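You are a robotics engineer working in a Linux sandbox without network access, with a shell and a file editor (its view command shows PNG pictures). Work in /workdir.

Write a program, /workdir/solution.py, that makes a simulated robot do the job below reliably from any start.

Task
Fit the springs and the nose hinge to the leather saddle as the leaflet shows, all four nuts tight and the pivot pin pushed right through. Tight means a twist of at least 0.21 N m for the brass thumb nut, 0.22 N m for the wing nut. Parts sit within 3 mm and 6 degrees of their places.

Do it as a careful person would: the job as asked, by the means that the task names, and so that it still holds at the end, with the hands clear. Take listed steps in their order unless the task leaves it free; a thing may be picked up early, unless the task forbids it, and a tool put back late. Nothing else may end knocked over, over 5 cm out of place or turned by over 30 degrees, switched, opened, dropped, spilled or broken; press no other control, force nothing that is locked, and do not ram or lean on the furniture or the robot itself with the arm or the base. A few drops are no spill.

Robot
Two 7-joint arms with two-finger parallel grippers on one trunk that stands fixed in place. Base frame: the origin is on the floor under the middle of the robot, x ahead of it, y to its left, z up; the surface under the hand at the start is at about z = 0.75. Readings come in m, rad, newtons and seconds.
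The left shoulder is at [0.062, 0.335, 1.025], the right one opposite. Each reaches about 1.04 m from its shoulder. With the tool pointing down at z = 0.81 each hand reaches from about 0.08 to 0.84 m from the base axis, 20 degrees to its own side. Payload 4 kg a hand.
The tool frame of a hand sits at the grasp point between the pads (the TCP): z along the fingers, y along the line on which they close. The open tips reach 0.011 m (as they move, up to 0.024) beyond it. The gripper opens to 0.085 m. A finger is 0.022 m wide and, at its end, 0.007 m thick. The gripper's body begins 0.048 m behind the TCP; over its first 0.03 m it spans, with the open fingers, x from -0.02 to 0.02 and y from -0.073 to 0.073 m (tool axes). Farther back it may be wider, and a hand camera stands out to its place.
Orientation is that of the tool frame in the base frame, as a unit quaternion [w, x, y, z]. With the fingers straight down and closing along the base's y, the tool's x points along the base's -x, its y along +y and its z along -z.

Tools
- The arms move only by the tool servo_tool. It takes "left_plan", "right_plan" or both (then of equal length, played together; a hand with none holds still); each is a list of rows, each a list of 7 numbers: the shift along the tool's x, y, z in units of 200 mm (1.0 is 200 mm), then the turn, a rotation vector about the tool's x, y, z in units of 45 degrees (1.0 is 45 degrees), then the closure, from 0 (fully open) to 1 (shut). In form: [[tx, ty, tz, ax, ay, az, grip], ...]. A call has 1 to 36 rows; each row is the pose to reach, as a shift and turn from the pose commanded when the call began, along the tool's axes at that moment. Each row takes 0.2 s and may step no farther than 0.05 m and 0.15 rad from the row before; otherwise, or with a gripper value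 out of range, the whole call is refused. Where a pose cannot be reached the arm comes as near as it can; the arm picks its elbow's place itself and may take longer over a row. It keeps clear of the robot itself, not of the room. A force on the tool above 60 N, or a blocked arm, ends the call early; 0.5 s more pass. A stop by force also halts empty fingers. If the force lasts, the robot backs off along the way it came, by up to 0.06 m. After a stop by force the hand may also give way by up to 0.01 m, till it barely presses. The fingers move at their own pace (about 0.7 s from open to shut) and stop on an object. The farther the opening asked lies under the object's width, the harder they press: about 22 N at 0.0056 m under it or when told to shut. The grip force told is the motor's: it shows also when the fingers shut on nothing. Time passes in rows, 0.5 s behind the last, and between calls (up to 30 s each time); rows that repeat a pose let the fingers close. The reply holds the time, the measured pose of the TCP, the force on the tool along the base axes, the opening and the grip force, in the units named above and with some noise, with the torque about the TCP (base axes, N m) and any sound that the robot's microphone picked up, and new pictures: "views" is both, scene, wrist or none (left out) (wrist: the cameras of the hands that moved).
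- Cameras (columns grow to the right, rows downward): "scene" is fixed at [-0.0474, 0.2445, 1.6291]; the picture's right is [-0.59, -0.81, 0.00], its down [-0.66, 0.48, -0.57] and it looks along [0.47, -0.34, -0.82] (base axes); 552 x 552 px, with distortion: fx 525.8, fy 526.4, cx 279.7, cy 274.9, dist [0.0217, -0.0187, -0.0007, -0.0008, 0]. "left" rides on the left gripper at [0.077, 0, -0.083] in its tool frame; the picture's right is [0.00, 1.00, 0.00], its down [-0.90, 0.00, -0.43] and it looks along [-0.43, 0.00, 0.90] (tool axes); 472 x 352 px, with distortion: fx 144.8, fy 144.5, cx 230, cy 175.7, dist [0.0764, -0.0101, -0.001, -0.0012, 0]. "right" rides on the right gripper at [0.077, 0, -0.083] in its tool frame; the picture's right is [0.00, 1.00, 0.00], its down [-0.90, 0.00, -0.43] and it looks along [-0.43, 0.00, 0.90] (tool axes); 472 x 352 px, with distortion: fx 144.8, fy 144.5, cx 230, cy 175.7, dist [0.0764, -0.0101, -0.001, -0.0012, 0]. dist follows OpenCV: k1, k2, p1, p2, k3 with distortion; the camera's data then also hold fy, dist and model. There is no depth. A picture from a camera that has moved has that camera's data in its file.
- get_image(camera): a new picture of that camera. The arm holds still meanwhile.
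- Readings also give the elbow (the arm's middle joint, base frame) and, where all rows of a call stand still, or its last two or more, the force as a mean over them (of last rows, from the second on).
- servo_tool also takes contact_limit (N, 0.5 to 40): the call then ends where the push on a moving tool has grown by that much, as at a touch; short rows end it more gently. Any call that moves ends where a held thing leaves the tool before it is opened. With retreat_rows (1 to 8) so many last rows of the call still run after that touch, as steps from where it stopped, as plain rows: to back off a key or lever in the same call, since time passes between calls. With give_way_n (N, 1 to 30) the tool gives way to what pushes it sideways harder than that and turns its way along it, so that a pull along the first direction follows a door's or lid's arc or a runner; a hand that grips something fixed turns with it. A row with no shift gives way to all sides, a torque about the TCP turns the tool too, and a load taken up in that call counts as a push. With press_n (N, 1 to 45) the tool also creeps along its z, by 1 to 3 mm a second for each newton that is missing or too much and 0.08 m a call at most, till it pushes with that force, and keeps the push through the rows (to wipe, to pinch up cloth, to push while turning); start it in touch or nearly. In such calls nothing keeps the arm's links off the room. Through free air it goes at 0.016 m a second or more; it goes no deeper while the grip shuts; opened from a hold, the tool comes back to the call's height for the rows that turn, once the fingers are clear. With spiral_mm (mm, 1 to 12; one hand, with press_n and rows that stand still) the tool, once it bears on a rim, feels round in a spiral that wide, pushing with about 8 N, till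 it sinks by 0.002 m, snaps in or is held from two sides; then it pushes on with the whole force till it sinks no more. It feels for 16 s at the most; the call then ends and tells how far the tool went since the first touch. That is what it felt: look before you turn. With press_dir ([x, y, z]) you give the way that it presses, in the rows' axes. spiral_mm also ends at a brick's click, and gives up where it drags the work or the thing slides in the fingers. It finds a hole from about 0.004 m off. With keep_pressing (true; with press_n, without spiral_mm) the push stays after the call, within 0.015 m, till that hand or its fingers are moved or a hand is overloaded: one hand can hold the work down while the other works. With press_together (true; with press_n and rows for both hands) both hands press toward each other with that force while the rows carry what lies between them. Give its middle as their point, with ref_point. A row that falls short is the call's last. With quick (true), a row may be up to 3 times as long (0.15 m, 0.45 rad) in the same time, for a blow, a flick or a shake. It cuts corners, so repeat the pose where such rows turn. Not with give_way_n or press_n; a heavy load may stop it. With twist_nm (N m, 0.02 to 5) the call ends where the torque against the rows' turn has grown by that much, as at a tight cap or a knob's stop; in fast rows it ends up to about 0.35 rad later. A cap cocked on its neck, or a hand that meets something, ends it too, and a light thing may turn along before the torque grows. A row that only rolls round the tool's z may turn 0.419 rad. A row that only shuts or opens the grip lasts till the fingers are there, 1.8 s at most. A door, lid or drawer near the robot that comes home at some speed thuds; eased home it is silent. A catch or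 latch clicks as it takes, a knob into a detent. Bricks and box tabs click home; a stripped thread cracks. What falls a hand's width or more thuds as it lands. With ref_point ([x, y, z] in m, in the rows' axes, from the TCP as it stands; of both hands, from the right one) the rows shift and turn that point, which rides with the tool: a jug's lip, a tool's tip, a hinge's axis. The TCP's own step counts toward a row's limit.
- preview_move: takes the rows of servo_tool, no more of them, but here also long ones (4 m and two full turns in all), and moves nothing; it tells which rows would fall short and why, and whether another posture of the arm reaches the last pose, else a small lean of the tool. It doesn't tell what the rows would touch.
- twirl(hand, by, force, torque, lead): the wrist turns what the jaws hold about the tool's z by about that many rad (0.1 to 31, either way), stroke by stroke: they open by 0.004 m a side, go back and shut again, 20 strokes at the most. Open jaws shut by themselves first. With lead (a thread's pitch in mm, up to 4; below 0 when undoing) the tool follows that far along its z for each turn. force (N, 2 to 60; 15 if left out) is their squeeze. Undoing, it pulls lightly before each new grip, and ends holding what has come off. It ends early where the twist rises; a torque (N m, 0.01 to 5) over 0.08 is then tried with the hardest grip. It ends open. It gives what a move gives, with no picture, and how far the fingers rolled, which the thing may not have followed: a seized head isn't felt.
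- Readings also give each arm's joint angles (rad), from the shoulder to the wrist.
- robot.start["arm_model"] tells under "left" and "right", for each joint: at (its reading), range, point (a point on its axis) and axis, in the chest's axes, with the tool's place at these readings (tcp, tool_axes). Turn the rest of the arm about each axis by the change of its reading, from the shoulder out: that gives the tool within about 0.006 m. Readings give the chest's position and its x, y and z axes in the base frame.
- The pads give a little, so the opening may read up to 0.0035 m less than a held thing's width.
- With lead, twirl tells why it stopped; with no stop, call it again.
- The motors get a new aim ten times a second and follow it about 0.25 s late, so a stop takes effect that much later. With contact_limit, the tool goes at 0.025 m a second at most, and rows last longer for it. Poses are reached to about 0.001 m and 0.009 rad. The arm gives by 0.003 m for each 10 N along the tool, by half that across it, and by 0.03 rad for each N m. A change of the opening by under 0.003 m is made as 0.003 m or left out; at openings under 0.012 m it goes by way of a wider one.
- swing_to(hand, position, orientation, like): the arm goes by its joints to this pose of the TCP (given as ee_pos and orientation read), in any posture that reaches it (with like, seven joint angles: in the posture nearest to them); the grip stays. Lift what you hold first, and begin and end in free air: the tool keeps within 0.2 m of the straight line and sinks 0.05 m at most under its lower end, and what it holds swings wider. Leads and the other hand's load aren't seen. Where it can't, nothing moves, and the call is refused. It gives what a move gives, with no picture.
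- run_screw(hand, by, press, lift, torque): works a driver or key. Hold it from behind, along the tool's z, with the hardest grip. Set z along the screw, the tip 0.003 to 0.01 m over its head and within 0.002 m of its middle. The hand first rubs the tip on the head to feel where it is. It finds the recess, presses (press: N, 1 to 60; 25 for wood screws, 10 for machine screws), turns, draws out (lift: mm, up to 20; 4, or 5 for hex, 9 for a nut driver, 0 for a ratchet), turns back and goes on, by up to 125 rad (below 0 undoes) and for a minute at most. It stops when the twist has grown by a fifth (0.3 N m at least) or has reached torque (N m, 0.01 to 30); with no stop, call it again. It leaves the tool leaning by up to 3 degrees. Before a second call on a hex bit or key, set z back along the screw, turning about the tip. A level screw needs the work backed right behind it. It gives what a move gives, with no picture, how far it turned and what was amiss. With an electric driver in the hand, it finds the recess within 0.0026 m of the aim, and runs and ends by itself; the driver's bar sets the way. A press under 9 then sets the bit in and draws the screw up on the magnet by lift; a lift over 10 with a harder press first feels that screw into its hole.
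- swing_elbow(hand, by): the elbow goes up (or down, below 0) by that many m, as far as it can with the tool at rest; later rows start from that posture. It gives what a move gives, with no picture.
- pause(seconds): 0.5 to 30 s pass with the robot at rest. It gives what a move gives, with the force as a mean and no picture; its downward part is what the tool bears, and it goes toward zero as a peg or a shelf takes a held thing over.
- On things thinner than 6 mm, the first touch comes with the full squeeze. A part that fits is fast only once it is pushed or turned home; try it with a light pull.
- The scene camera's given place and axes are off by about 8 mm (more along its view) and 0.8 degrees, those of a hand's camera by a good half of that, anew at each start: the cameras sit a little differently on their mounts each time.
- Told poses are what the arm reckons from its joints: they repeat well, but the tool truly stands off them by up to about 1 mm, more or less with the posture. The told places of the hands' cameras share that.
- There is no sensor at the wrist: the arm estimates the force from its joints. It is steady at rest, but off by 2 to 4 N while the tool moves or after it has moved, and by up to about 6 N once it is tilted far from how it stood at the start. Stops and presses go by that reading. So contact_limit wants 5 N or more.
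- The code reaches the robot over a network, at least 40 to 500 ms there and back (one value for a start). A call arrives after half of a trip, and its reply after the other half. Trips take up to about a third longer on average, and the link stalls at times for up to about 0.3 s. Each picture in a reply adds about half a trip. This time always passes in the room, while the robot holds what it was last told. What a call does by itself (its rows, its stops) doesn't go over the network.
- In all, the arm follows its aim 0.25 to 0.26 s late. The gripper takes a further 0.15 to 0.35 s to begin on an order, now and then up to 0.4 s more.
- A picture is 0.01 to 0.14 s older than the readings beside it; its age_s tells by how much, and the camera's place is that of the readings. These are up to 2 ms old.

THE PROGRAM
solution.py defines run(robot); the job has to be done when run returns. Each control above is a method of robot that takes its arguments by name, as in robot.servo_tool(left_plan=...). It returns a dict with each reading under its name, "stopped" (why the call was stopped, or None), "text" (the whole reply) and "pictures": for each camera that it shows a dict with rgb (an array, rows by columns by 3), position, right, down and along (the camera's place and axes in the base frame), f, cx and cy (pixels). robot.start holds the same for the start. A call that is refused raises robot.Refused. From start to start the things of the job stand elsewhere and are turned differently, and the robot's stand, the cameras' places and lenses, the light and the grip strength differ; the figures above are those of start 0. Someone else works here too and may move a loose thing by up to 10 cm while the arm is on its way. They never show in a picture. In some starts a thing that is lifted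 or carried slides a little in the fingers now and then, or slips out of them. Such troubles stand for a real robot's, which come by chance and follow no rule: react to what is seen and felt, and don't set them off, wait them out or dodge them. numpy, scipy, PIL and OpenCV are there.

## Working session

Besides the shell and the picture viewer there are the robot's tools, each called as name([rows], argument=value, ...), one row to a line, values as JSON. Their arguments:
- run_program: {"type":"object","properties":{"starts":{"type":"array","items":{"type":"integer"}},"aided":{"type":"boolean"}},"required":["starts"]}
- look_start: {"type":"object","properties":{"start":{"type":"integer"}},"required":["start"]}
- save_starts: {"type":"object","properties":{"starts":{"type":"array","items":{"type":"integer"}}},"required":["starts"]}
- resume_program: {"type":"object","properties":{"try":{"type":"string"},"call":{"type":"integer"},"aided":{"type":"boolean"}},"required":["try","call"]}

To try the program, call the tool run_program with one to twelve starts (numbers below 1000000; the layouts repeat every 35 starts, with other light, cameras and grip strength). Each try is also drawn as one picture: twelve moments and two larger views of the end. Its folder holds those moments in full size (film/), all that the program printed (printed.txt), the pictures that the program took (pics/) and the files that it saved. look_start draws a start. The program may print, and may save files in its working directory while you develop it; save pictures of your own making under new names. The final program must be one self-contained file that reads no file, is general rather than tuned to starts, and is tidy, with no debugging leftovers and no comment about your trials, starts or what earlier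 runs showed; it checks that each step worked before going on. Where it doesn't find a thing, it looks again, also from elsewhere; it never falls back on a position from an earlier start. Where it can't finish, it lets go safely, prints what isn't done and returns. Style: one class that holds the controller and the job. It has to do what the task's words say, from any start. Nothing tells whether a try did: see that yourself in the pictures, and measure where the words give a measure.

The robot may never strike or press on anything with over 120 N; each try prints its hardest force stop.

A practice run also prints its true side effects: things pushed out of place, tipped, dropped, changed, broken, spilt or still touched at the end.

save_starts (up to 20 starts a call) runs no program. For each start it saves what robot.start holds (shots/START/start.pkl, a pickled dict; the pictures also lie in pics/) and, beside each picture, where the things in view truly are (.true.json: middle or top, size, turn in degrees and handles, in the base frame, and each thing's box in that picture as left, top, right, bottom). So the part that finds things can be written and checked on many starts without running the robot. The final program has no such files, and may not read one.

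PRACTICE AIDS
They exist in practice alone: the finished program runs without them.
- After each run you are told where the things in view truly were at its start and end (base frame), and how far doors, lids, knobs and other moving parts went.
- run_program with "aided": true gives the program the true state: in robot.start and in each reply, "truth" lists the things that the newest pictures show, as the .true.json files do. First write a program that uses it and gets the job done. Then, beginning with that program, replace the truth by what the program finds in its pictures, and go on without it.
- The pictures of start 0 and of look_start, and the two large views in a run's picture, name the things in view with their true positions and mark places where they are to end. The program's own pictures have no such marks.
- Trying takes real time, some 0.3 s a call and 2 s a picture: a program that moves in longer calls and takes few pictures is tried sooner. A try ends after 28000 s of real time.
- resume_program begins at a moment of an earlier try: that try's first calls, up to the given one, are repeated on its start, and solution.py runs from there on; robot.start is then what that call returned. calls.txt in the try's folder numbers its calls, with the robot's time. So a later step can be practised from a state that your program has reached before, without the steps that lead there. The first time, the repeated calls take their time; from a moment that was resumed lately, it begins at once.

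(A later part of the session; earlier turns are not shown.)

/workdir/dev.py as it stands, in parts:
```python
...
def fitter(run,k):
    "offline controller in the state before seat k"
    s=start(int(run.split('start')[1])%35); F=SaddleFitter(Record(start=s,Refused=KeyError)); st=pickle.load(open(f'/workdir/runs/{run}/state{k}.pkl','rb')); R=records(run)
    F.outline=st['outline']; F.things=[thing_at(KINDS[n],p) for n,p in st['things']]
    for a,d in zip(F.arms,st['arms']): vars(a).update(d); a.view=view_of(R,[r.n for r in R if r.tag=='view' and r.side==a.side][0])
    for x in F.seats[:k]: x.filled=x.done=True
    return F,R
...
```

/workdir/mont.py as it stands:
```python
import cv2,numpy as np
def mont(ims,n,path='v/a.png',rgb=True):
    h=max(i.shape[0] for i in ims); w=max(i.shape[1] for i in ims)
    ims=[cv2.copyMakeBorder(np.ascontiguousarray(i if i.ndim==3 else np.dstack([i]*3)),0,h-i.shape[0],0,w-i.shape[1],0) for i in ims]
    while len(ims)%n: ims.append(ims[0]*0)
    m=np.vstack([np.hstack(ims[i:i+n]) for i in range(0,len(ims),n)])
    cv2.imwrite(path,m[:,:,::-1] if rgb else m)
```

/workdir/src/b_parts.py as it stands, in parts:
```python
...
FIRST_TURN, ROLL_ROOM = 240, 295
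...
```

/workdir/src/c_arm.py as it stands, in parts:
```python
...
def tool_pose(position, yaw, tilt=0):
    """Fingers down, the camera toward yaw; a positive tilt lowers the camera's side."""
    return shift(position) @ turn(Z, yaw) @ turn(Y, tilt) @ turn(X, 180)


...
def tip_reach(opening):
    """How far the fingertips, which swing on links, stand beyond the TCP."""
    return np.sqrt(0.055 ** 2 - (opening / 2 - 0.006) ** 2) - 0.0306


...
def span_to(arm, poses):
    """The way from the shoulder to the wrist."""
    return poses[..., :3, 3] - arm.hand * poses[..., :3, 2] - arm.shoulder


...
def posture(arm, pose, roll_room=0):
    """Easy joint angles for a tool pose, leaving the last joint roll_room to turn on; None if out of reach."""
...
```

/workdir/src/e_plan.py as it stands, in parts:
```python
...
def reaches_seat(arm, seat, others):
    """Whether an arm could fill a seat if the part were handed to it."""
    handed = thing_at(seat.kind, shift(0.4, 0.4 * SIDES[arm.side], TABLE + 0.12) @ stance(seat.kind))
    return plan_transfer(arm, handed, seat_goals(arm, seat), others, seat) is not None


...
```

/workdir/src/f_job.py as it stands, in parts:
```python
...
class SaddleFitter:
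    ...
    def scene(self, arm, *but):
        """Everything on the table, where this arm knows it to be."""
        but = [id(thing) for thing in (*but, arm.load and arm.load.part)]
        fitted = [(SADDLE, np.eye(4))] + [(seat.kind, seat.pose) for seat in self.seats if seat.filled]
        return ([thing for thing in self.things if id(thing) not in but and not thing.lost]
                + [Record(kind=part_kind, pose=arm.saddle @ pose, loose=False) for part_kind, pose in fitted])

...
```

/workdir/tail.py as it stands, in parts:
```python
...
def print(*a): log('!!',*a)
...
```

```bash
cd /workdir; cat src/b_parts.py tail.py; cat lg.sh; cat dev.py
```

```text
# ---------------------------------------------------------------- the kit

COLOURS = ['iron', 'steel', 'leather', 'red', 'brass', 'wood']


def patch(low, high, first=0, last=0):
    """Points (mm, across and up) at which a pad can bear on a part."""
    across, up = np.meshgrid(np.linspace(first, last, 1 + int(last - first) // 3), np.linspace(low, high, 12))
    return np.c_[across.ravel(), np.zeros(across.size), up.ravel()] * MM


def grip(width, bearing, floor=-99, spins=range(0, 360, 15), frame=np.eye(4), least=None, cost=0):
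    """A way to hold a part: spins are turns about its upright, floor is how low the pads may reach on it.

    Least is given where the part may turn between the pads to that smaller width.
    """
    return Record(width=width * MM, bearing=bearing, floor=floor * MM, spins=spins, frame=frame, cost=cost,
                  sure=least is None, least=(least or width) * MM, placings=None)


def kind(name, colour, pieces, marks=(), grips=(), period=0, reversible=False, rests=(), lean=0, spacing=2.0):
    """A sort of part, drawn as it is fitted, with its origin underneath.

    It looks the same after a turn by period about its upright (0: after any turn).
    Rests are the attitudes other than upright in which it can lie. Let go with no more than lean, it rights itself.
    """
    body = solid(pieces, marks, spacing)
    corners = np.vstack(body.pieces)
    middle = (corners.min(0) + corners.max(0)) / 2
    return Record(name=name, colour=COLOURS.index(colour), body=body, grips=grips, period=period, reversible=reversible,
                  rests=[np.eye(4), *rests], lean=lean, corners=corners, middle=middle,
                  radius=np.linalg.norm(corners - middle, axis=1).max())


ON_SIDE, ON_EDGE, ON_HEAD = turn(Y, 90), turn(X, 90), turn(Y, 180)
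WING = np.array([(6, 1.7), (12, 2.8), (19, 11.3), (19, 17.6), (16.7, 21), (11.3, 20.5), (6, 9.5)])
EAR = plate(-66.3, -40.9, 0, 28, 0, 3)

WASHER = kind('leather washer', 'leather', [rod(13.75, 0, 6)], bore(4.7, 0, 6),
              [grip(28.1, patch(0, 6))], reversible=True, rests=[turn(Y, 25), ON_SIDE], lean=35)
SPACER = kind('spacer', 'steel', [rod(8.2, 0, 11)], bore(4.7, 0, 11),
              [grip(16.5, patch(0, 11)), grip(11.3, patch(-7, 7, -7, 7), spins=(0, 180), frame=shift(5.5 * MM * Z) @ ON_EDGE)],
              reversible=True, rests=[ON_SIDE], lean=33)
HINGE = kind('nose hinge', 'iron',
             [prism(plate(-70.2, 73.4, -18.7, 18.7, 4, 4), 0, 4), prism(EAR, 14.6, 18.6, 1), prism(EAR, -18.6, -14.6, 1),
              prism(plate(-70.2, -66.6, -14, 14), 1, 7), prism(plate(-41.2, -38, -14, 14), 1, 7)],
             bore(4.7, 0, 4) + bore(4.7, 0, 4, at=(55.6, 0))
             + bore(4.6, 14.6, 18.6, 1, (-53.6, 16.4)) + bore(4.6, -18.6, -14.6, 1, (-53.6, 16.4)),
             [grip(38, patch(0, 4, x - 9, x + 9), -8, (0, 180)) for x in (-10, 15)]
             + [grip(37.6, patch(6, 26, -61, -43), 2, (0, 180), cost=25)],
             period=360, rests=[ON_EDGE, turn(X, -90), turn(Y, 168)])
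WING_NUT = kind('wing nut', 'steel', [rod(8.3, 0, 10.2), prism(WING, -1.8, 1.8, 0), prism(WING * [-1, 1], -1.8, 1.8, 0)],
                bore(4, 0, 10.2),
                [grip(16.5, patch(2, 10), 2, (90, 270)), grip(38, patch(10, 18, -6, 6), spins=(0, 180), least=16, cost=20),
                 grip(21, patch(-9, 9, -6, 6), spins=(0, 180), frame=shift(10.5 * MM * Z) @ ON_EDGE, least=14, cost=20)],
                period=180, lean=27,
                rests=[turn(Y, pitch) @ turn(Z, roll) for pitch in (90, 55) for roll in (0, 25, -25)] + [turn(Y, 125), ON_HEAD])
BLOCK = kind('pivot block', 'red',
             [prism(plate(-11.85, 11.85, 0, 23.8, 3.8, 3.8), -13.1, 13.1, 0),
              prism(plate(-11.85, 11.85, 21, 53.8, 0, 4), -3.7, 3.7, 0)],
             bore(4.6, -13.1, 13.1, 0, (0, 12)) + bore(4.6, -3.7, 3.7, 0, (0, 43)),
             [grip(23.9, patch(31, 50, -3, 3), 27, (0, 180), cost=12), grip(8, patch(31, 50, -9, 9), 27, (90, 270))],
             period=180, rests=[ON_SIDE, ON_EDGE, turn(Y, 107)], lean=6)
PIN = kind('pivot pin', 'iron', [np.vstack([rod(3.9, 3, 49), rod(2.7, 0, 3)]), rod(8.3, 48, 67)], [],
           [grip(16.7, patch(49.5, 67), 49.5)], rests=[ON_SIDE])
SPRING = kind('spring', 'steel', [np.vstack([rod(17.8, 2.5, 63.5), rod(15.8, 0, 66)])],
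              bore(14, 0, 66) + coil(17.8, 6, 60, 8.8, 3),
              [grip(37.6, patch(42, 62), 15)], reversible=True, rests=[ON_SIDE, turn(Y, 60)], lean=6)
CUP = kind('spring cup', 'iron', [rod(20.5, 7, 14), rod(11.5, 0, 8)], bore(4.7, 0, 14),
           [grip(41.2, patch(7, 14))], rests=[ON_SIDE, ON_HEAD, turn(Y, 30)], lean=20)
BAR = kind('cross bar', 'iron',
           [prism(plate(-93.8, 93.8, -13.8, 13.8, 4, 4), 0, 5), prism(plate(-13.8, 13.8, 1, 31.5, 0, 3), -3.9, 3.9, 0)],
           bore(4.8, 0, 5, at=(-75, 0)) + bore(4.8, 0, 5, at=(75, 0)) + bore(4.4, -3.9, 3.9, 0, (0, 20.5)),
           [grip(8, patch(10, 28, -9, 9), 7, (90, 270))], period=180, rests=[ON_EDGE, turn(Y, 163)])
THUMB_NUT = kind('thumb nut', 'brass', [rod(13.7, 5, 15), rod(8.5, 0, 6)], bore(4, 0, 15),
                 [grip(27.7, patch(5, 15), 3)], rests=[ON_SIDE, ON_HEAD, turn(Y, 40)], lean=20)
PROPPED = WASHER, HINGE, PIN, BAR

BOARD = kind('board', 'wood', [prism(plate(-140, 140, -110, 110), 0, 10)], period=180, spacing=8)
RAILS = kind('rails', 'wood', [prism(plate(x - 5, x + 5, y - half, y + half), 10, 18)
                               for x, y, half in ((-45, -74, 21), (65, -74, 21), (-75, -9, 23), (5, -9, 23))]
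             + [prism(plate(88, 114, y - 5, y + 5), 10, 31) for y in (45, 70)], period=360)
PEG = kind('peg', 'wood', [rod(8, 10, 17), rod(3, 16, 24)])
DECOY = kind('decoy', 'wood', [rod(8, 0, 2)])
LEAFLET = kind('leaflet', 'steel', [prism([(0, 0), (154, 266), (154, 0)], -212, 212, 1)], period=360, spacing=8)

# The saddle's origin is on the table under the middle between its long studs; x runs from the nose to the rear.
PLATE_TOP = 46 * MM
RIVETS = np.insert(np.array([
    (-207.9, -20.0), (-197.0, -31.2), (-173.2, -36.6), (-144.1, -42.5), (-111.9, -51.1), (-82.8, -68.5),
    (-58.1, -96.5), (-31.2, -116.8), (0.5, -123.2), (28.2, -116.4), (49.5, -96.6), (62.5, -67.4), (66.5, -29.8),
    (67.1, 10.0), (65.5, 49.7), (57.1, 83.1), (39.7, 108.1), (15.0, 121.5), (-16.1, 121.9), (-45.4, 108.5),
    (-70.0, 81.1), (-96.8, 58.4), (-128.3, 46.3), (-159.0, 39.1), (-186.8, 34.6), (-204.0, 26.2)]), 2, 46.95, 1) * MM
NOSE_STUDS, NOSE_STUD_TOP = [(-78, 0), (-133.7, 0)], 77.2
LONG_STUDS, LONG_STUD_TOP = [(0, -75), (0, 75)], 147
CLEVIS_X = -187.8
RIM = [(-217, 18), (-200, 37), (-143, 48), (-112, 58), (-87, 73), (-62, 101), (-34, 122), (0, 129), (31, 122), (55, 100),
       (68, 69), (73, 20)]
SADDLE = kind('saddle', 'leather',
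              [prism([(x, side * y) for x, y in RIM[a:b] for side in (1, -1)], 0, 46) for a, b in ((0, 4), (3, 5), (4, 12))]
              + [rod(4, 45, NOSE_STUD_TOP, at=stud) for stud in NOSE_STUDS]
              + [rod(radius, 45, top, at=stud) for stud in LONG_STUDS for radius, top in ((4, LONG_STUD_TOP), (21, 49))],
              period=360, spacing=8)

PITCH = 1.25 * MM
FIRST_TURN, ROLL_ROOM = 240, 295
STROKES = {'wing nut': (180, 43 * MM), 'thumb nut': (240, 36 * MM)}


def screwed(pose, degrees):
    """The pose of a nut after it has been turned down its thread."""
    return pose @ turn(Z, -degrees) @ shift(-PITCH * degrees / 360 * Z)


def thing_at(part_kind, pose):
    """A thing on the table, with what has been learnt while handling it."""
    return Record(kind=part_kind, pose=pose, loose=bool(part_kind.grips) or part_kind is LEAFLET,
                  lost=False, doubted=False, steady=False, tries=0, failed_picks=[])


def seat(part_kind, where, place, height, length, hold_for, attitude=np.eye(4), twist=0):
    """Where a part belongs. It goes in along its own downward direction over length, and is held for the first hold_for."""
    return Record(kind=part_kind, name=f'{part_kind.name} {where}', pose=shift(np.r_[place, height] * MM) @ attitude,
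                  length=length * MM, free_fall=(length - min(hold_for, length)) * MM, twist=twist,
                  steepest=46 if part_kind is SPRING else 31, filled=False, done=False, part=None, arm=None, grasp=None, to_go=0)


def leaflet_steps():
    """All seats, in the leaflet's order. The front wing nut comes first: the hinge turns less about that stud."""
    def on_nose(part_kind, height, hold_for=9, **extra):
        return [seat(part_kind, f'on the {which} nose stud', stud, height, NOSE_STUD_TOP - height, hold_for, **extra)
                for which, stud in zip(('rear', 'front'), NOSE_STUDS)]

    def on_rear(part_kind, height, hold_for=9, **extra):
        return [seat(part_kind, f'on the {which} long stud', stud, height, LONG_STUD_TOP - height, hold_for, **extra)
                for which, stud in zip(('right', 'left'), LONG_STUDS)]

    return [*on_nose(WASHER, 46.3), *on_nose(SPACER, 52.3),
            seat(HINGE, 'on the nose studs', NOSE_STUDS[1], 63.3, NOSE_STUD_TOP - 63.3, 12),
            *reversed(on_nose(WING_NUT, 67.5, 99, twist=0.22)),
            seat(BLOCK, 'in the clevis', (CLEVIS_X, 0), 67.5, 24, 23, turn(Z, 90)),
            seat(PIN, 'through the clevis', (CLEVIS_X, 29.3), 80, 48, 99, turn(X, 90)),
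            *on_rear(SPRING, 49.3, 99), *on_rear(CUP, 111, 20), *on_rear(WASHER, 125),
            seat(BAR, 'on the long studs', (0, 0), 131, LONG_STUD_TOP - 131, 12, turn(Z, 90)),
            *on_rear(THUMB_NUT, 136.1, 99, twist=0.21)]




# ================= development wrapper (not part of the final program)
import pickle, time, traceback, base64, os
FIRST=0
np.set_printoptions(suppress=True, linewidth=200, precision=1)
KINDS={k.name:k for k in list(globals().values()) if isinstance(k,Record) and hasattr(k,'grips')}
TN={'leather washer':'thick leather washer','spacer':'hinge spacer','spring':'coil spring','cross bar':'spring cross bar','thumb nut':'brass thumb nut'}
LOG=open('log.txt','w'); DEV=Record(calls=0,clock=0,truth=[],pics=0,t0=time.time()); _print=print
def log(*a): _print(f'{DEV.calls} {DEV.clock:.0f}',*a,file=LOG,flush=True)
def print(*a): log('!!',*a)
class Spy:
    def __init__(s,r): s.r=r; s.start=r.start; s.Refused=r.Refused
    def __getattr__(s,n):
        def call(**k):
            if time.time()-DEV.t0>7200: raise TimeoutError('dev time cap')
            DEV.calls+=1
            try: r=getattr(s.r,n)(**k)
            except s.Refused as e: log('  refused',n,*((np.degrees(DEV.last[k['hand']+'_joint angles']).round(),np.degrees(k['like']).round()) if 'like' in k else [e])); raise
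            DEV.clock=r.get('clock',DEV.clock)
            if 'left_ee_pos' in r: DEV.last=r
            if r.get('truth'): DEV.truth=r['truth']
            if r['stopped'] and "row's line" not in r['stopped']: log('  stop',n,r['stopped'][:150])
            if n=='twirl': log('  twirl',k['torque'],[l for l in r['text'].split('\n') if not l.startswith(('left','right','chest','clock'))])
            return r
        return call
def err(kind,pose):
    L=[t for t in DEV.truth if t['name']==TN.get(kind.name,kind.name)]; m=apply(pose,kind.middle)
    if not L: return ''
    t=min(L,key=lambda t:np.linalg.norm(t['centre']-m)); return f"err{(m-t['centre'])*1e3} truetilt {t.get('tilt')}"
SHOTS=open('views.pkl','wb')
def keep(tag,**k): pickle.dump(dict(k,tag=tag,call=DEV.calls),SHOTS); SHOTS.flush()
_fit=fit; _pih=part_in_hand; _pin=pinpoint
def fit(kind,pose,views,slack,*a,**k):
    r=_fit(kind,pose,views,slack,*a,**k); who=traceback.extract_stack(limit=9); name=[w.name for w in who if w.name not in('<genexpr>','best_spin','fit')][-1]
    if name in('has_moved','is_seated','part_in_hand'):
        if name=='is_seated': log('  fit',name,f'{r.score:.2f}',step_between(pose@shift(kind.middle),r.pose@shift(kind.middle)),'pic',DEV.pics)
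        keep(name,kind=kind.name,guess=pose,pose=r.pose,score=r.score,pics=[v.n for v in views])
    return r
def part_in_hand(kind,pose,view):
    r=_pih(kind,pose,view); keep('inhand',kind=kind.name,guess=pose,pose=r,pics=[view.n],tool=view.tool)
    log('  inhand',None if r is None else np.r_[(apply(r,kind.middle)-apply(pose,kind.middle))@view.tool[:3,:3]*1e3,angle_between(r[:3,2],pose[:3,2])],'pic',DEV.pics); return r
def pinpoint(part,views,others):
    r=_pin(part,views,others); log('  pinpoint',part.kind.name,f'{r.score:.2f}',middle_of(r)*1e3,f'tilt {angle_between(r.pose[:3,2],Z):.0f} roll {np.degrees(np.arcsin(.9999*r.pose[2,1])):.0f}',err(r.kind,r.pose),'pic',DEV.pics)
    keep('pinpoint',kind=r.kind.name,guess=part.pose,pose=r.pose,score=r.score,pics=[v.n for v in views],others=[(t.kind.name,t.pose,t.loose) for t in others]); return r
class Dev(SaddleFitter):
    def look(s,arm):
        v=super().look(arm); DEV.pics+=1; v.n=DEV.pics
        keep('view',n=v.n,picture=v.picture,side=arm.side,mount=arm.mount,grey=arm.grey,tool=v.tool,opening=float(v.opening),saddle=arm.saddle,truth=DEV.truth); return v
    def survey(s):
        if STATE:
            st=pickle.loads(base64.b64decode(STATE)); s.outline=st['outline']; s.things=[thing_at(KINDS[n],p) for n,p in st['things']]
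            for a,d in zip(s.arms,st['arms']): vars(a).update(d)
            for seat in s.seats[:st['k']]: seat.filled=seat.done=True
            for seat,p in zip(s.seats,st.get('seats',[])): seat.pose=p
            if 'seats' not in st and st['k']==6: s.seats[5].pose,s.seats[6].pose=s.seats[6].pose,s.seats[5].pose
            for a in s.arms: s.look(a)
        else: super().survey()
        log('survey',len(s.things),[(a.saddle[:2,3]*1e3) for a in s.arms],f'real {time.time()-DEV.t0:.0f}')
    def prep(s):
        for n in range(22):
            L=[t for t in s.things if t.kind.grips and t.kind is not PIN and t.tries<7 and (t.lost or (abs(t.pose[2,2]) if t.kind.reversible else t.pose[2,2])<.97)]
            if not L: break
            t=L[0]; t.tries+=1; log('PREP',t.kind.name,t.tries)
            try:
                p=s.prepare(t,None,(0,0,30,-30)[t.tries%4])
                if abs(t.pose[2,2])<.99 or t.pose[2,2]<0 and not t.kind.reversible: s.carry_out(p) if p else s.free_up(t,None,0)
            except s.setbacks as e: print(e); s.withdraw()
    def take_stock(s,views):
        import fcntl
        with open(f'/tmp/stock{os.getpid()%2}.lock','w') as f: fcntl.flock(f,fcntl.LOCK_EX); super().take_stock(views)
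    def fill(s,seat):
        k=[x is seat for x in s.seats].index(True)
        if k<FIRST: return
        if seat.done: return
        pickle.dump(dict(k=k,calls=DEV.calls,clock=DEV.clock,outline=s.outline,seats=[x.pose for x in s.seats],things=[(t.kind.name,t.pose) for t in s.things],arms=[{n:v for n,v in vars(a).items() if n!='view'} for a in s.arms]),open(f'state{k}.pkl','wb'))
        if STOP==0: s.prep()
        if k>=STOP: raise RuntimeError('dev stop')
        log('SEAT',k,seat.name,f'real {time.time()-DEV.t0:.0f}'); super().fill(seat)
    def take(s,p):
        log('  plan',p.part.kind.name,p.arm.side,'seat' if p.seat else f'down {p.goal[:3,3]*1e3} {angle_between(p.goal[:3,2],Z):.0f}',f'tilt {angle_between(p.pick[:3,2],-Z):.0f}/{angle_between((p.goal@p.grasp)[:3,2],-Z):.0f} cost {p.cost:.0f} spare {p.spare*1e3:.0f} fall {p.fall*1e3:.0f} w{p.hold.width*1e3:.0f}')
        super().take(p); log('  held',f"{s.reading(p.arm,'grip_width')*1e3:.1f}",s.reading(p.arm,'gripper_force'))
    def push(s,arm,pose,*a,**k):
        c=DEV.calls; r=super().push(arm,pose,*a,**k); log('  push',traceback.extract_stack(limit=2)[0].name,f'short {r*1e3:.1f} calls {DEV.calls-c}',s.reading(arm,'contact_force')); return r
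    def track_saddle(s,arm,view):
        b=arm.saddle; super().track_saddle(arm,view); log('  saddle',step_between(b,arm.saddle)[[0,1,5]])
    def measure_clevis(s,spin):
        super().measure_clevis(spin); log('  clevis',s.seats[7].pose[:2,3]*1e3,f'{heading(s.seats[4].pose[:,0]):.1f}')
    def shove(s,arm,part): log('  !! SHOVE',part.kind.name); super().shove(arm,part)
    def wrench(s,arm):
        c=DEV.calls; r=super().wrench(arm); log('  wrench',r,DEV.calls-c,s.reading(arm,'moment')[2]); return r
def run(robot):
    try: Dev(Spy(robot)).work()
    except Exception: print(traceback.format_exc()[-900:])
    log('END',f'real {time.time()-DEV.t0:.0f}')
#!/bin/bash
# lg.sh RUN [from-regex] : compact log
sed -n "/${2:-.}/,\$p" runs/$1/log.txt | sed -e 's/-0\. /0 /g; s/-0\.\]/0]/; s/0\. /0 /g; s/leather //; s/truetilt/tt/' | tr -s ' ' | cut -c1-190
import os; os.environ["OMP_NUM_THREADS"]=os.environ["OPENBLAS_NUM_THREADS"]="1"
import pickle,glob,sys,time,os
for f in sorted(glob.glob('/workdir/src/*.py')): exec(compile(open(f).read(),f,'exec'))
from mont import mont
np.set_printoptions(suppress=True,linewidth=200,precision=2)
def rawview(p):
    T=shift(p['position']); T[:3,:3]=Rotation.from_matrix(np.c_[p['right'],p['down'],p['along']]).as_matrix()
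    return Record(pose=T,lens=np.array([[p['f'],0,p['cx']],[0,p['fy'],p['cy']],[0,0,1]]),distortion=np.array(p['dist'],float),rgb=p['rgb'])
def tcp(r,h):
    T=shift(r[h+'_ee_pos']); T[:3,:3]=Rotation.from_quat(r[h+'_orientation'],scalar_first=True).as_matrix(); return T
def start(i): return pickle.load(open(f'/workdir/shots/{i}/start.pkl','rb'))
def survey(run,cache=True):
    f=f'/workdir/runs/{run}/cal.pkl'
    S=pickle.load(open(f'/workdir/runs/{run}/shots.pkl','rb')); vs=[]
    for s in S:
        v=hand_view(s,Record(side=s['hand'],mount=np.eye(4),grey=np.ones(3)),s['pose'],s['width']); v.tag=s['tag']; vs.append(v)
    if cache and os.path.exists('/workdir/cache/'+run): cal=pickle.load(open('/workdir/cache/'+run,'rb'))
    else:
        T=rough_saddle(vs[:2]); cal={h:calibrate([v for v in vs if v.side==h and v.tag in (0,1,2)],T) for h in SIDES}
        os.makedirs('/workdir/cache',exist_ok=True); pickle.dump(cal,open('/workdir/cache/'+run,'wb'))
    for v in vs: v.pose=v.told@cal[v.side][0]
    for h in SIDES:
        g=colour_cast([v for v in vs if v.side==h and v.tag in(0,1,2)],cal[h][1])
        for v in vs:
            if v.side==h: v.classes=colour_classes(v.smooth,g)
    tr=[]
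    for s in S:
        for t in s['truth'] or []:
            if not any(o['name']==t['name'] and np.linalg.norm(np.array(o['centre'])-t['centre'])<.005 for o in tr): tr.append(t)
    return vs[2:],cal,tr

TN={'leather washer':'thick leather washer','spacer':'hinge spacer','spring':'coil spring','cross bar':'spring cross bar','thumb nut':'brass thumb nut'}
def match(p,tr):
    L=[t for t in tr if t['name']==TN.get(p.kind.name,p.kind.name)]
    if not L: return None
    return min(L,key=lambda t:np.linalg.norm(np.array(t['centre'])-middle_of(p)))
def draw(v,p,size=200,text=''):
    body,T=p.kind.body,p.pose
    idx=visible_edges(body,apply(inverse(T),v.pose[:3,3])); P=apply(T,body.points[idx]); px=project(v,P); P=P[in_picture(v,px,0)]; px=px[in_picture(v,px,0)]
    if not len(px): return np.zeros((size,size,3),np.uint8)
    c=(px.min(0)+px.max(0))/2; k=size/(np.ptp(px,axis=0).max()+14); M=np.array([[k,0,size/2-k*c[0]],[0,k,size/2-k*c[1]]])
    im=cv2.warpAffine(v.picture['rgb'],M,(size,size),flags=cv2.INTER_CUBIC)
    for q,ok in zip(px*k+M[:,2],is_shown(v,P,px)): cv2.circle(im,tuple(np.round(q*8).astype(int)),6,(0,120,255) if ok else (255,0,255),-1,cv2.LINE_AA,3)
    cv2.putText(im,text,(2,12),0,.42,(0,0,0),3); cv2.putText(im,text,(2,12),0,.42,(255,255,0)); return im
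KINDS={k.name:k for k in list(globals().values()) if isinstance(k,Record) and hasattr(k,'grips')}
def parts_of(run): return [Record(kind=KINDS[n],pose=T,score=sc) for n,T,sc in pickle.load(open('/workdir/cache/'+run+'.parts','rb'))]
def records(run):
    R=[]; f=open(f'/workdir/runs/{run}/views.pkl','rb')
    try:
        while True: R.append(Record(**pickle.load(f)))
    except Exception: pass
    return R
def view_of(R,n):
    r=[r for r in R if r.tag=='view' and r.n==n][0]; v=hand_view(r.picture,r,r.tool,r.opening); v.n=n; v.truth=r.truth; v.saddle=r.saddle; return v
def part_of(r): return Record(kind=KINDS[r.kind],pose=r.pose)
def crop(v,point,half=30,size=240,text=''):
    c=project(v,np.array(point)*MM); k=size/2/half; im=cv2.warpAffine(v.picture['rgb'],np.array([[k,0,size/2-k*c[0]],[0,k,size/2-k*c[1]]]),(size,size),flags=cv2.INTER_CUBIC)
    cv2.putText(im,text or str(getattr(v,'n','')),(2,12),0,.42,(255,255,0)); return im
def rec_at(R,tag,pic): return [r for r in R if r.tag==tag and r.pics[-1]==pic]
def fitter(run,k):
    "offline controller in the state before seat k"
    s=start(int(run.split('start')[1])%35); F=SaddleFitter(Record(start=s,Refused=KeyError)); st=pickle.load(open(f'/workdir/runs/{run}/state{k}.pkl','rb')); R=records(run)
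    F.outline=st['outline']; F.things=[thing_at(KINDS[n],p) for n,p in st['things']]
    for a,d in zip(F.arms,st['arms']): vars(a).update(d); a.view=view_of(R,[r.n for r in R if r.tag=='view' and r.side==a.side][0])
    for x in F.seats[:k]: x.filled=x.done=True
    return F,R
def say(p): return 'None' if not p else f"{p.arm.side} {'seat' if p.seat else 'down%.0f'%angle_between(p.goal[:3,2],Z)} w{p.hold.width*1e3:.0f} tilt {angle_between(p.pick[:3,2],-Z):.0f}/{angle_between((p.goal@p.grasp)[:3,2],-Z):.0f} side {np.degrees(np.arcsin(p.pick[2,1])):.0f} c{p.cost:.0f} sp{p.spare*1e3:.0f}"
```

```bash
cd /workdir; ./lg.sh 041_start77 'SEAT 17' | head -60 | cut -c1-220; echo; ./lg.sh 041_start83 'SEAT 17' | head -30 | cut -c1-220
```

```text
1077 2499 SEAT 17 thumb nut on the left long stud real 3268
1088 2522 pinpoint thumb nut 0.55 [621.1 280.7 767.5] tilt 0 roll 0 err[ 0.1 -1.3 0.5] tt 0 pic 162
1088 2522 plan thumb nut left down [618.6 286.5 760 ] 0 tilt 0/0 cost -15 spare 14 fall 0 w28
1093 2540 push take short -0.6 calls 1 [ 0.1 -2.1 0.5]
1095 2545 held 27.6 41.2
1097 2546 inhand [-1.6 -0.5 1.8 1.5] pic 164
1100 2556 push put_down short 6.6 calls 2 [ 0.3 -1.9 1.1]
1112 2577 pinpoint thumb nut 0.55 [618. 287.5 767.5] tilt 0 roll 0 err[ 0 -0.5 0.5] tt 0 pic 167
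1112 2577 plan thumb nut left down [618.6 286.5 760 ] 0 tilt 0/0 cost -15 spare 14 fall 0 w28
1117 2592 push take short -1.0 calls 1 [-0.5 -0.8 -0.9]
1119 2596 held 27.6 41.3
1121 2598 inhand [-0.9 1.3 1.2 2.9] pic 169
1124 2607 push put_down short 6.9 calls 2 [ 0 -1.1 0.4]
1136 2629 pinpoint thumb nut 0.49 [619.1 284.7 767.5] tilt 0 roll -0 err[-0.9 -1.3 0.5] tt 0 pic 172
1136 2629 plan thumb nut left down [618.6 286.5 760 ] 0 tilt 0/0 cost -15 spare 14 fall 0 w28
1141 2643 push take short -0.6 calls 1 [-1.2 -2.2 -0.9]
1143 2647 held 27.6 41.5
1145 2648 inhand [-0.8 1.4 1. 3.1] pic 174
1148 2658 push put_down short 7.5 calls 2 [-0.9 -2.6 1.3]
1159 2674 pinpoint thumb nut 0.53 [619.6 285.9 767.5] tilt 0 roll 0 err[-0.4 -1.1 0.5] tt 0 pic 177
1159 2674 plan thumb nut left down [618.6 286.5 760 ] 0 tilt 0/0 cost -15 spare 14 fall 0 w28
1164 2687 push take short -0.6 calls 1 [ 0.8 -0.7 0.3]
1166 2691 held 27.6 41.9
1168 2692 inhand [-0.2 1.6 2.1 2.7] pic 179
1171 2703 push put_down short 6.2 calls 2 [-0.7 -1.3 0.7]
1183 2722 pinpoint thumb nut 0.57 [619.4 286.4 767.5] tilt 0 roll -0 err[-0.6 -0.6 0.5] tt 0 pic 182
1183 2722 plan thumb nut left down [618.6 286.5 760 ] 0 tilt 0/0 cost -15 spare 14 fall 0 w28
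1188 2740 push take short 0.5 calls 1 [ 1.4 -0.5 -0.5]
1190 2744 held 27.3 41.7
1192 2746 inhand [-1.3 0.8 1.6 1.7] pic 184
1195 2756 push put_down short 6.8 calls 2 [-0.1 -1.7 -0.5]
1207 2778 pinpoint thumb nut 0.55 [618.6 284.4 767.5] tilt 0 roll -0 err[-0.4 -1.6 0.5] tt 0 pic 187
1207 2778 plan thumb nut left down [618.6 286.5 760 ] 0 tilt 0/0 cost -15 spare 14 fall 0 w28
1212 2793 push take short -0.5 calls 1 [-1. -1.1 -1.4]
1214 2797 held 27.9 42.0
1216 2799 inhand [-1.1 0.2 2.4 1.6] pic 189
1219 2809 push put_down short 6.0 calls 2 [-1. -2.1 0 ]
1231 2826 pinpoint thumb nut 0.50 [619.3 287.9 767.5] tilt 0 roll -0 err[-0.7 -1.1 0.5] tt 0 pic 192
1231 2826 plan thumb nut left down [618.6 286.5 760 ] 0 tilt 0/0 cost -15 spare 14 fall 0 w28
1236 2838 push take short -0.7 calls 1 [-2.4 -0.8 0.6]
1238 2842 held 27.3 41.9
1240 2844 inhand [-0.7 0.4 1.7 3.2] pic 194
1243 2854 push put_down short 7.1 calls 2 [ 0 -2.4 1.2]
1255 2873 pinpoint thumb nut 0.55 [619. 286.4 767.5] tilt 0 roll -0 err[-1. -1.6 0.5] tt 0 pic 197
1255 2873 plan thumb nut left down [618.6 286.5 760 ] 0 tilt 0/0 cost -15 spare 14 fall 0 w28
1260 2893 push take short -0.2 calls 1 [-0.1 -1.2 0.2]
1262 2897 held 27.6 41.0
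1264 2898 inhand [-1. -0.8 1.3 2.7] pic 199
1267 2908 push put_down short 6.9 calls 2 [-0.5 -0.3 -0.3]
1279 2930 pinpoint thumb nut 0.55 [618. 286.9 767.5] tilt 0 roll -0 err[ 0 -1.1 0.5] tt 0 pic 202
1279 2930 plan thumb nut left down [618.6 286.5 760 ] 0 tilt 0/0 cost -15 spare 14 fall 0 w28
1284 2945 push take short -0.6 calls 1 [ 1. -1.6 0 ]
1286 2950 held 27.9 41.9
1288 2951 inhand [-1.2 1.1 1.5 2.3] pic 204
1291 2961 push put_down short 7.0 calls 2 [-0.7 -1.9 -1. ]
1303 2981 pinpoint thumb nut 0.57 [619.1 285.1 767.5] tilt 0 roll -0 err[ 0.1 -0.9 0.5] tt 0 pic 207
1303 2981 plan thumb nut left down [618.6 286.5 760 ] 0 tilt 0/0 cost -15 spare 14 fall 0 w28
1308 2996 push take short -0.9 calls 1 [-0.7 -1.3 -0.3]
1310 3000 held 27.9 41.6
1312 3001 inhand [-1. 1.8 1.5 2.3] pic 209

919 2033 SEAT 17 thumb nut on the left long stud real 2532
930 2054 pinpoint thumb nut 0.50 [714.8 355.4 767.5] tilt 0 roll -0 err[-0.2 0.4 0.5] tt 0 pic 160
930 2054 plan thumb nut left down [707.6 351.3 760 ] 0 tilt 0/0 cost -15 spare 14 fall 0 w28
935 2072 push take short 0.1 calls 1 [1.2 1.5 1.9]
937 2076 held 27.2 32.2
939 2077 inhand [-0.5 1. 1.8 1.8] pic 162
942 2087 push put_down short 6.4 calls 2 [1.3 0.8 2.5]
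954 2108 pinpoint thumb nut 0.49 [707.1 350.8 767.5] tilt 0 roll -0 err[0.1 0.8 0.5] tt 0 pic 165
954 2108 plan thumb nut left down [707.6 351.3 760 ] 0 tilt 0/0 cost -15 spare 14 fall 0 w28
959 2123 push take short -0.3 calls 1 [1.3 1.7 0.7]
961 2127 held 27.2 31.7
963 2128 inhand [-1.1 1. 1. 2.6] pic 167
966 2137 push put_down short 7.4 calls 2 [0.3 0.1 0.9]
978 2156 pinpoint thumb nut 0.50 [708.8 350.5 767.5] tilt 0 roll -0 err[-0.2 0.5 0.5] tt 0 pic 170
978 2156 plan thumb nut left down [707.6 351.3 760 ] 0 tilt 0/0 cost -15 spare 14 fall 0 w28
983 2168 push take short -0.9 calls 1 [1.8 0.3 1.9]
985 2172 held 26.8 31.9
987 2174 inhand [-0.7 -0.3 2. 2.2] pic 172
990 2183 push put_down short 6.3 calls 2 [2.5 1.4 0.9]
1002 2202 pinpoint thumb nut 0.50 [707.7 352. 767.5] tilt 0 roll 0 err[-0.3 0 0.5] tt 0 pic 175
1002 2202 plan thumb nut left down [707.6 351.3 760 ] 0 tilt 0/0 cost -15 spare 14 fall 0 w28
1007 2212 push take short -0.8 calls 1 [1.3 1.4 0.8]
1009 2216 held 27.6 31.9
1011 2217 inhand [-0.3 0.3 1.9 0.2] pic 177
1014 2226 push put_down short 6.1 calls 2 [1.6 0.2 2.7]
1025 2240 pinpoint thumb nut 0.53 [708.2 351.8 767.5] tilt 0 roll 0 err[0.2 0.8 0.5] tt 0 pic 180
1025 2240 plan thumb nut left down [707.6 351.3 760 ] 0 tilt 0/0 cost -15 spare 14 fall 0 w28
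1030 2250 push take short 0.7 calls 1 [0.3 1.3 1.4]
1032 2254 held 28.0 31.9
1034 2255 inhand [-0.1 -0.2 1.5 3.3] pic 182
```

```bash
cd /workdir; cat > /tmp/r1.py <<'E'
exec(open('/workdir/dev.py').read())
for run in ('041_start77','041_start83'):
    F,R=fitter(run,17)
    for k in (16,17):
      seat=F.seats[k]
      for a in F.arms:
        g=a.saddle@seat.pose
        out=[]
        for h in (0,0.011+0.012,0.03):
            p=tool_pose(g[:3,3]+(0.003+tip_reach(.0277)+h)*Z,0)
            out.append(np.linalg.norm(span_to(a,p)))
        ok=[y for y in range(0,360,15) if posture(a,tool_pose(g[:3,3]+.027*Z,y),ROLL_ROOM) is not None]
        print(run,k,a.side,a.shoulder,g[:3,3]*1e3,np.array(out)*1e3,a.upper+a.lower,ok,reaches_seat(a,seat,F.scene(a)) if k==17 else '')
E
python /tmp/r1.py
```

```text
041_start77 16 left [0.06 0.33 1.02] [ 704.52 -146.03  886.1 ] [825.25 831.06 832.94] 0.7351779844708743 [] 
041_start77 16 right [ 0.06 -0.33  1.02] [ 706.   -146.88  886.1 ] [699.81 706.65 708.87] 0.7352949515007121 [0, 15, 150, 165, 180, 195, 330, 345] 
041_start77 17 left [0.06 0.33 1.02] [704.51   3.97 886.1 ] [748.79 755.19 757.26] 0.7351779844708743 [] False
041_start77 17 right [ 0.06 -0.33  1.02] [706.76   3.12 886.1 ] [753.75 760.1  762.17] 0.7352949515007121 [] FalseTraceback (most recent call last):
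  File "/tmp/r1.py", line 3, in <module>
    F,R=fitter(run,17)
        ~~~~~~^^^^^^^^
  File "<string>", line 62, in fitter
  File "/workdir/src/f_job.py", line 17, in __init__
    self.seats, self.things, self.decoys, self.outline = leaflet_steps(), [], [], None
                                                         ~~~~~~~~~~~~~^^
  File "/workdir/src/b_parts.py", line 138, in leaflet_steps
    return [*on_nose(WASHER, 46.3), *on_nose(SPACER, 52.3),
             ~~~~~~~^^^^^^^^^^^^^^
  File "/workdir/src/b_parts.py", line 131, in on_nose
    return [seat(part_kind, f'on the {which} nose stud', stud, height, NOSE_STUD_TOP - height, hold_for, **extra)
            ~~~~^^^^^^^^^^^^^^^^^^^^^^^^^^^^^^^^^^^^^^^^^^^^^^^^^^^^^^^^^^^^^^^^^^^^^^^^^^^^^^^^^^^^^^^^^^^^^^^^^
TypeError: 'types.SimpleNamespace' object is not callable
```

```bash
cd /workdir; ./lg.sh 041_start80 'SEAT 2' | head -75 | cut -c1-150
```

```text
97 232 SEAT 2 spacer on the rear nose stud real 494
108 266 pinpoint spacer 0.35 [ 881.5 -352.8 757.5] tilt 90 roll -30 err[ 177.5 -614.8 -0.5] tt 90 pic 29
108 266 plan spacer right down [ 758.5 -360.4 758.2] 90 tilt 20/20 cost 14 spare 14 fall 0 w11
112 293 !! spacer on the rear nose stud: the spacer seems to have moved.
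122 326 pinpoint spacer 0.33 [ 881.4 -352.6 758.2] tilt 90 roll 0 err[ 177.4 -614.6 0.2] tt 90 pic 33
122 326 plan spacer right down [ 758.5 -360.4 758.2] 90 tilt 20/20 cost 10 spare 14 fall 0 w11
130 360 push take short 17.7 calls 5 [-0.4 -0.9 -1.5]
130 360 !! spacer on the rear nose stud: the fingers met something beside the spacer.
140 394 pinpoint spacer 0.26 [ 892.7 -355.4 758.2] tilt 90 roll -0 err[ 188.7 -617.4 0.2] tt 90 pic 36
140 394 plan spacer right down [ 747.4 -478.1 758.2] 90 tilt 50/50 cost 36 spare 14 fall 0 w11
145 423 push take short 1.1 calls 1 [-3. -0.6 3.6]
147 425 !! spacer on the rear nose stud: the fingers did not close properly on the spacer.
158 455 pinpoint spacer 0.29 [ 910.1 -354.8 758.2] tilt 90 roll 0 err[ 206.1 -616.8 0.2] tt 90 pic 40
158 455 plan spacer right down [ 759. -420.4 758.2] 90 tilt 50/50 cost 63 spare 14 fall 0 w11
169 491 push take short 2.4 calls 7 [-3.8 0.4 2.2]
169 491 !! spacer on the rear nose stud: the fingers met something beside the spacer.
180 519 pinpoint spacer 0.33 [ 921.6 -353.3 758.2] tilt 90 roll -0 err[ 217.6 -615.3 0.2] tt 90 pic 44
180 519 plan spacer right down [ 759. -420.4 758.2] 90 tilt 50/50 cost 88 spare 14 fall 0 w11
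191 555 push take short 1.6 calls 7 [-2.5 -0.8 2.4]
193 558 !! spacer on the rear nose stud: the fingers did not close properly on the spacer.
205 584 pinpoint spacer 0.61 [616.6 296.8 755.5] tilt 0 roll 0 err[-0.4 -0.2 0.5] tt 0 pic 48
205 584 plan spacer left seat tilt 0/0 cost 1 spare 14 fall 4 w16
210 602 push take short 0.1 calls 1 [-1. 0.7 -1.2]
212 605 held 16.4 30.5
218 613 inhand [ 0.4 -0.6 -0.5 0.3] pic 50
218 613 saddle [-0.2 0.2 0.1]
220 620 push insert short -0.4 calls 1 [-1.1 -0.1 -1.2]
223 623 fit is_seated 0.18 [-0.8 0.7 1.7 -2.9 -0.2 0 ] pic 51
223 623 SEAT 3 spacer on the front nose stud real 844
236 651 pinpoint spacer 0.34 [ 932.3 -353. 758.2] tilt 90 roll -0 err[ 355.3 -233. -48.8] tt 0 pic 54
236 651 plan spacer right down [ 763.2 -356.3 758.2] 90 tilt 50/50 cost 111 spare 14 fall 0 w11
240 667 !! spacer on the front nose stud: the spacer seems to have moved.
250 691 pinpoint spacer 0.32 [ 935.3 -352.1 758.2] tilt 90 roll 0 err[ 358.3 -232.1 -48.8] tt 0 pic 58
250 691 plan spacer right down [ 759.1 -420.3 758.2] 90 tilt 50/50 cost 111 spare 14 fall 0 w11
259 716 push take short 2.0 calls 6 [-2.9 0 2.5]
261 719 !! spacer on the front nose stud: the fingers did not close properly on the spacer.
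272 738 pinpoint spacer 0.29 [ 949.6 -350.1 758.2] tilt 90 roll 0 err[ 372.6 -230.1 -48.8] tt 0 pic 61
272 738 plan spacer right down [ 763.3 -356.2 758.2] 90 tilt 50/50 cost 135 spare 14 fall 0 w11
276 757 !! spacer on the front nose stud: the spacer seems to have moved.
286 778 pinpoint spacer 0.34 [ 949.4 -350 758.2] tilt 90 roll -0 err[ 372.4 -230 -48.8] tt 0 pic 65
286 778 plan spacer right down [ 747.2 -478.4 758.2] 90 tilt 50/50 cost 110 spare 14 fall 0 w11
297 807 push take short 2.1 calls 8 [-3.2 0.2 3. ]
297 807 !! spacer on the front nose stud: the fingers met something beside the spacer.
308 831 pinpoint spacer 0.36 [ 959.7 -348.7 758.2] tilt 90 roll -0 err[ 382.7 -228.7 -48.8] tt 0 pic 68
308 831 plan spacer right down [ 744.4 -469.7 758.2] 90 tilt 50/50 cost 161 spare 14 fall 0 w11
320 860 push take short 2.9 calls 8 [-2.6 0.1 2.8]
320 860 !! spacer on the front nose stud: the fingers met something beside the spacer.
331 880 pinpoint spacer 0.33 [ 972.4 -346.5 758.2] tilt 90 roll 0 err[ 395.4 -226.5 -48.8] tt 0 pic 72
331 880 plan spacer right down [ 759.4 -454.7 758.2] 90 tilt 50/50 cost 186 spare 14 fall 0 w11
342 907 push take short 2.6 calls 7 [-1.7 0.2 2.7]
342 907 !! spacer on the front nose stud: the fingers met something beside the spacer.
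353 927 pinpoint spacer 0.32 [ 985.7 -343.1 758.2] tilt 90 roll 0 err[ 408.7 -223.1 -48.8] tt 0 pic 76
353 927 plan spacer right down [ 762.5 -463. 758.2] 90 tilt 50/50 cost 186 spare 14 fall 0 w11
357 947 !! spacer on the front nose stud: the spacer seems to have moved.
367 968 pinpoint spacer 0.38 [ 985.3 -343. 758.2] tilt 90 roll -0 err[ 408.3 -223. -48.8] tt 0 pic 80
367 968 plan spacer right down [ 762.2 -463.4 758.2] 90 tilt 50/50 cost 185 spare 14 fall 0 w11
377 997 push take short 2.6 calls 7 [-2.4 -1.5 1.2]
377 997 !! spacer on the front nose stud: the fingers met something beside the spacer.
388 1022 pinpoint spacer 0.35 [ 996.7 -340.9 758.2] tilt 90 roll 0 err[ 419.7 -220.9 -48.8] tt 0 pic 83
388 1022 plan spacer right down [ 762.2 -463.4 758.2] 90 tilt 50/50 cost 210 spare 14 fall 0 w11
392 1040 !! spacer on the front nose stud: the spacer seems to have moved.
402 1064 pinpoint spacer 0.35 [ 996.7 -340.9 758.2] tilt 90 roll 0 err[ 419.7 -220.9 -48.8] tt 0 pic 87
402 1064 plan spacer right down [ 762.3 -463.3 758.2] 90 tilt 50/50 cost 210 spare 14 fall 0 w11
409 1090 push take short 14.1 calls 4 [-1.3 0.2 -0.8]
409 1090 !! spacer on the front nose stud: the fingers met something beside the spacer.
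420 1116 pinpoint spacer 0.27 [1002.6 -340.1 758.2] tilt 90 roll -0 err[ 425.6 -220.1 -48.8] tt 0 pic 90
420 1116 plan spacer right down [ 762.2 -463.4 758.2] 90 tilt 50/50 cost 260 spare 14 fall 0 w11
424 1136 !! spacer on the front nose stud: the spacer seems to have moved.
434 1159 pinpoint spacer 0.41 [1002.1 -339.6 758.2] tilt 90 roll -0 err[ 425.1 -219.6 -48.8] tt 0 pic 94
434 1159 plan spacer right down [ 762.2 -463.4 758.2] 90 tilt 50/50 cost 235 spare 14 fall 0 w11
447 1193 push take short 2.5 calls 10 [-3.5 0 2.1]
447 1193 !! spacer on the front nose stud: the fingers met something beside the spacer.
458 1218 pinpoint spacer 0.36 [1013.3 -337.1 758.2] tilt 90 roll 0 err[ 436.3 -217.1 -48.8] tt 0 pic 97
458 1218 plan spacer right down [ 762.4 -463.2 758.2] 90 tilt 60/60 cost 274 spare 14 fall 0 w11
467 1244 push take short 1.8 calls 5 [-2.3 -1.4 2.5]
```

```bash
cd /workdir; awk '$1>=630 && $1<=665' runs/041_start77/log.txt | cut -c1-170; sed -n '640,650p' runs/041_start77/calls.txt | cut -c1-250; echo; awk '$1>=895 && $1<=935' runs/041_start79/log.txt | cut -c1-170;  sed -n '912,920p' runs/041_start79/calls.txt | cut -c1-250
```

```text
633 1424   push insert short 31.9 calls 5 [-0.2 -2.5  0.8]
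637 1431   push insert short 33.2 calls 2 [-1.  -2.   0.1]
641 1437   push insert short 32.8 calls 2 [ 1.5 -2.7  0.8]
645 1444   push insert short 31.8 calls 2 [-0.2 -1.5  1.9]
647 1446 !! pivot block in the clevis: the right hand did not get where it was sent.
651 1452   inhand [-1.  -0.1 -0.3  0.5] pic 83
654 1458   push put_down short 30.5 calls 2 [ 0.5  1.1 -0.1]
640 1435.2 s servo_tool
641 1437.0 s servo_tool
642 1438.2 s servo_tool
643 1439.3 s servo_tool
644 1441.8 s servo_tool
645 1443.8 s servo_tool
646 1445.0 s servo_tool
647 1446.1 s servo_tool
648 1447.7 s servo_tool
649 1449.5 s swing_to
650 1452.2 s servo_tool

896 1728   push start_nut short 6.4 calls 2 [ 1.6 -0.6 -0.2]
900 1734   push start_nut short 6.3 calls 2 [ 2.3 -1.  -0.1]
904 1740   push start_nut short 6.4 calls 2 [ 2.  -2.1 -0.3]
908 1746   push start_nut short 6.4 calls 2 [ 1.6 -2.3 -0.4]
912 1751   push start_nut short 6.5 calls 2 [ 1.8 -2.7 -0.4]
916 1757   push start_nut short 6.4 calls 2 [ 2.6 -2.1 -0.7]
917 1758 !! thumb nut on the right long stud: the right hand did not get where it was sent.
921 1764   inhand [-0.8  0.4  1.5  0.1] pic 141
924 1773   push put_down short 5.2 calls 2 [ 1.2 -1.3 -1.5]
912 1755.4 s servo_tool
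913 1757.0 s servo_tool
914 1757.8 s servo_tool
915 1759.2 s servo_tool
916 1761.2 s swing_to
917 1764.5 s servo_tool
918 1764.6 s get_image
919 1765.5 s servo_tool
920 1771.6 s servo_tool
```

```bash
cd /workdir; for d in runs/041_*; do echo "== $d"; grep -E "SEAT (5|6|16|17) |start_nut|find the thread" $d/log.txt | awk '/SEAT/{printf "\nS%s:",$4} /start_nut/{printf " %s",$6} /thread/{printf " FAIL"}'; echo; grep clevis\ \\[ $d/log.txt; done | grep -v '^$' | cut -c1-260
```

```text
== runs/041_start70
S5: 7.4 4.8
S6: 7.8 5.4
S16: 6.5 2.7
S17: 6.2 6.1 6.4 6.2 6.0 6.2 6.4 6.1 6.1 6.2 6.1 6.2 6.1 6.1 6.2 5.9 6.2 6.1 5.9 6.0 5.8 6.0 5.9 6.0 5.9 6.0 6.0 5.9 6.0 6.0 5.9 5.7 5.9 5.6 5.8 0.7 0.8 0.7 FAIL 6.6 3.1
420 932   clevis [-188.3    1.2] -1.0
== runs/041_start71
S5: 7.5 4.9
S6: 7.5 5.0
S16: 7.9 3.9
S17: 6.3 2.8
511 1048   clevis [-188.1    0.7] -0.9
== runs/041_start73
S5: 7.6 5.0
S6: 7.3 4.6
S16: 6.6 6.5 6.4 6.6 6.5 6.6 6.5 6.7 6.5 6.5 6.5 6.6 6.6 6.4 2.8
S17: 6.4 6.2 6.1 6.2 6.4 6.2 6.2 6.3 5.9 6.3 6.1 6.2 6.2 6.1 6.1 6.2 6.0 6.0 6.1 6.1 5.9 6.1 5.9 6.1 6.1 6.1 6.0 6.0 6.1 6.1 6.1 6.0 5.9 5.8 5.9 5.8 0.9 0.8 FAIL 5.8 5.8 5.7 5.6 5.8 2.0
425 1006   clevis [-188.3    0.4] -0.6
== runs/041_start75
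S5: 7.6 5.0
S6: 8.3 5.4
S16: 6.7 2.7
S17: 7.0 3.4
438 1000   clevis [-188.1   -1.2] 0.1
== runs/041_start77
S5: 7.4 4.7
S6: 7.4 7.4 7.4 7.3 7.4 7.2 7.4 7.2 7.5 7.0 7.1 7.2 7.2 7.3 7.2 7.1 7.0 7.4 7.3 7.4 7.2 7.1 7.2 7.3 7.0 7.2 7.0 7.2 7.1 7.2 7.1 7.1 7.1 6.9 7.0 6.9 7.0 6.9 FAIL 7.6 4.8
S16: 7.1 3.0
S17:
607 1375   clevis [-188.1   -0.1] -0.4
675 1489   clevis [-188.2    0. ] -0.6
== runs/041_start78
S5: 7.2 4.4
S6: 7.7 5.2
S16: 6.6 2.5
S17: 6.4 2.9
372 810   clevis [-188.3   -0.5] -0.2
== runs/041_start79
S5: 7.3 4.7
S6: 7.6 5.4
S16: 6.7 6.7 6.8 6.7 6.6 7.0 6.6 6.8 6.8 6.7 6.6 6.7 6.7 6.6 6.7 6.7 6.6 6.6 6.5 6.4 6.4 6.5 6.6 6.4 6.4 6.3 6.4 6.4 6.5 6.4 6.1 2.2
S17: 7.4 3.9
410 832   clevis [-187.9    0.6] -0.9
== runs/041_start80
== runs/041_start81
S5: 7.5 4.9
S6: 7.8 5.5
S16: 6.1 5.3 6.1 6.2 6.0 2.0
S17: 6.3 6.0 6.0 6.1 2.5
372 843   clevis [-188.4    0.7] -0.8
== runs/041_start82
S5: 7.5 5.0
S6: 7.2 4.9
S16: 7.3 3.7
S17: 6.9 3.5
458 925   clevis [-188.2    1.6] -1.5
== runs/041_start83
S5: 7.3 5.2
S6: 8.4 5.6
S16: 6.5 2.7
S17:
494 1052   clevis [-188.3    0.8] -0.8
== runs/041_start85
S5: 6.9 4.4
S6: 7.7 5.1
S16: 6.4 2.6
S17: 6.3 2.7
481 1011   clevis [-188.3    0.3] -0.7
```

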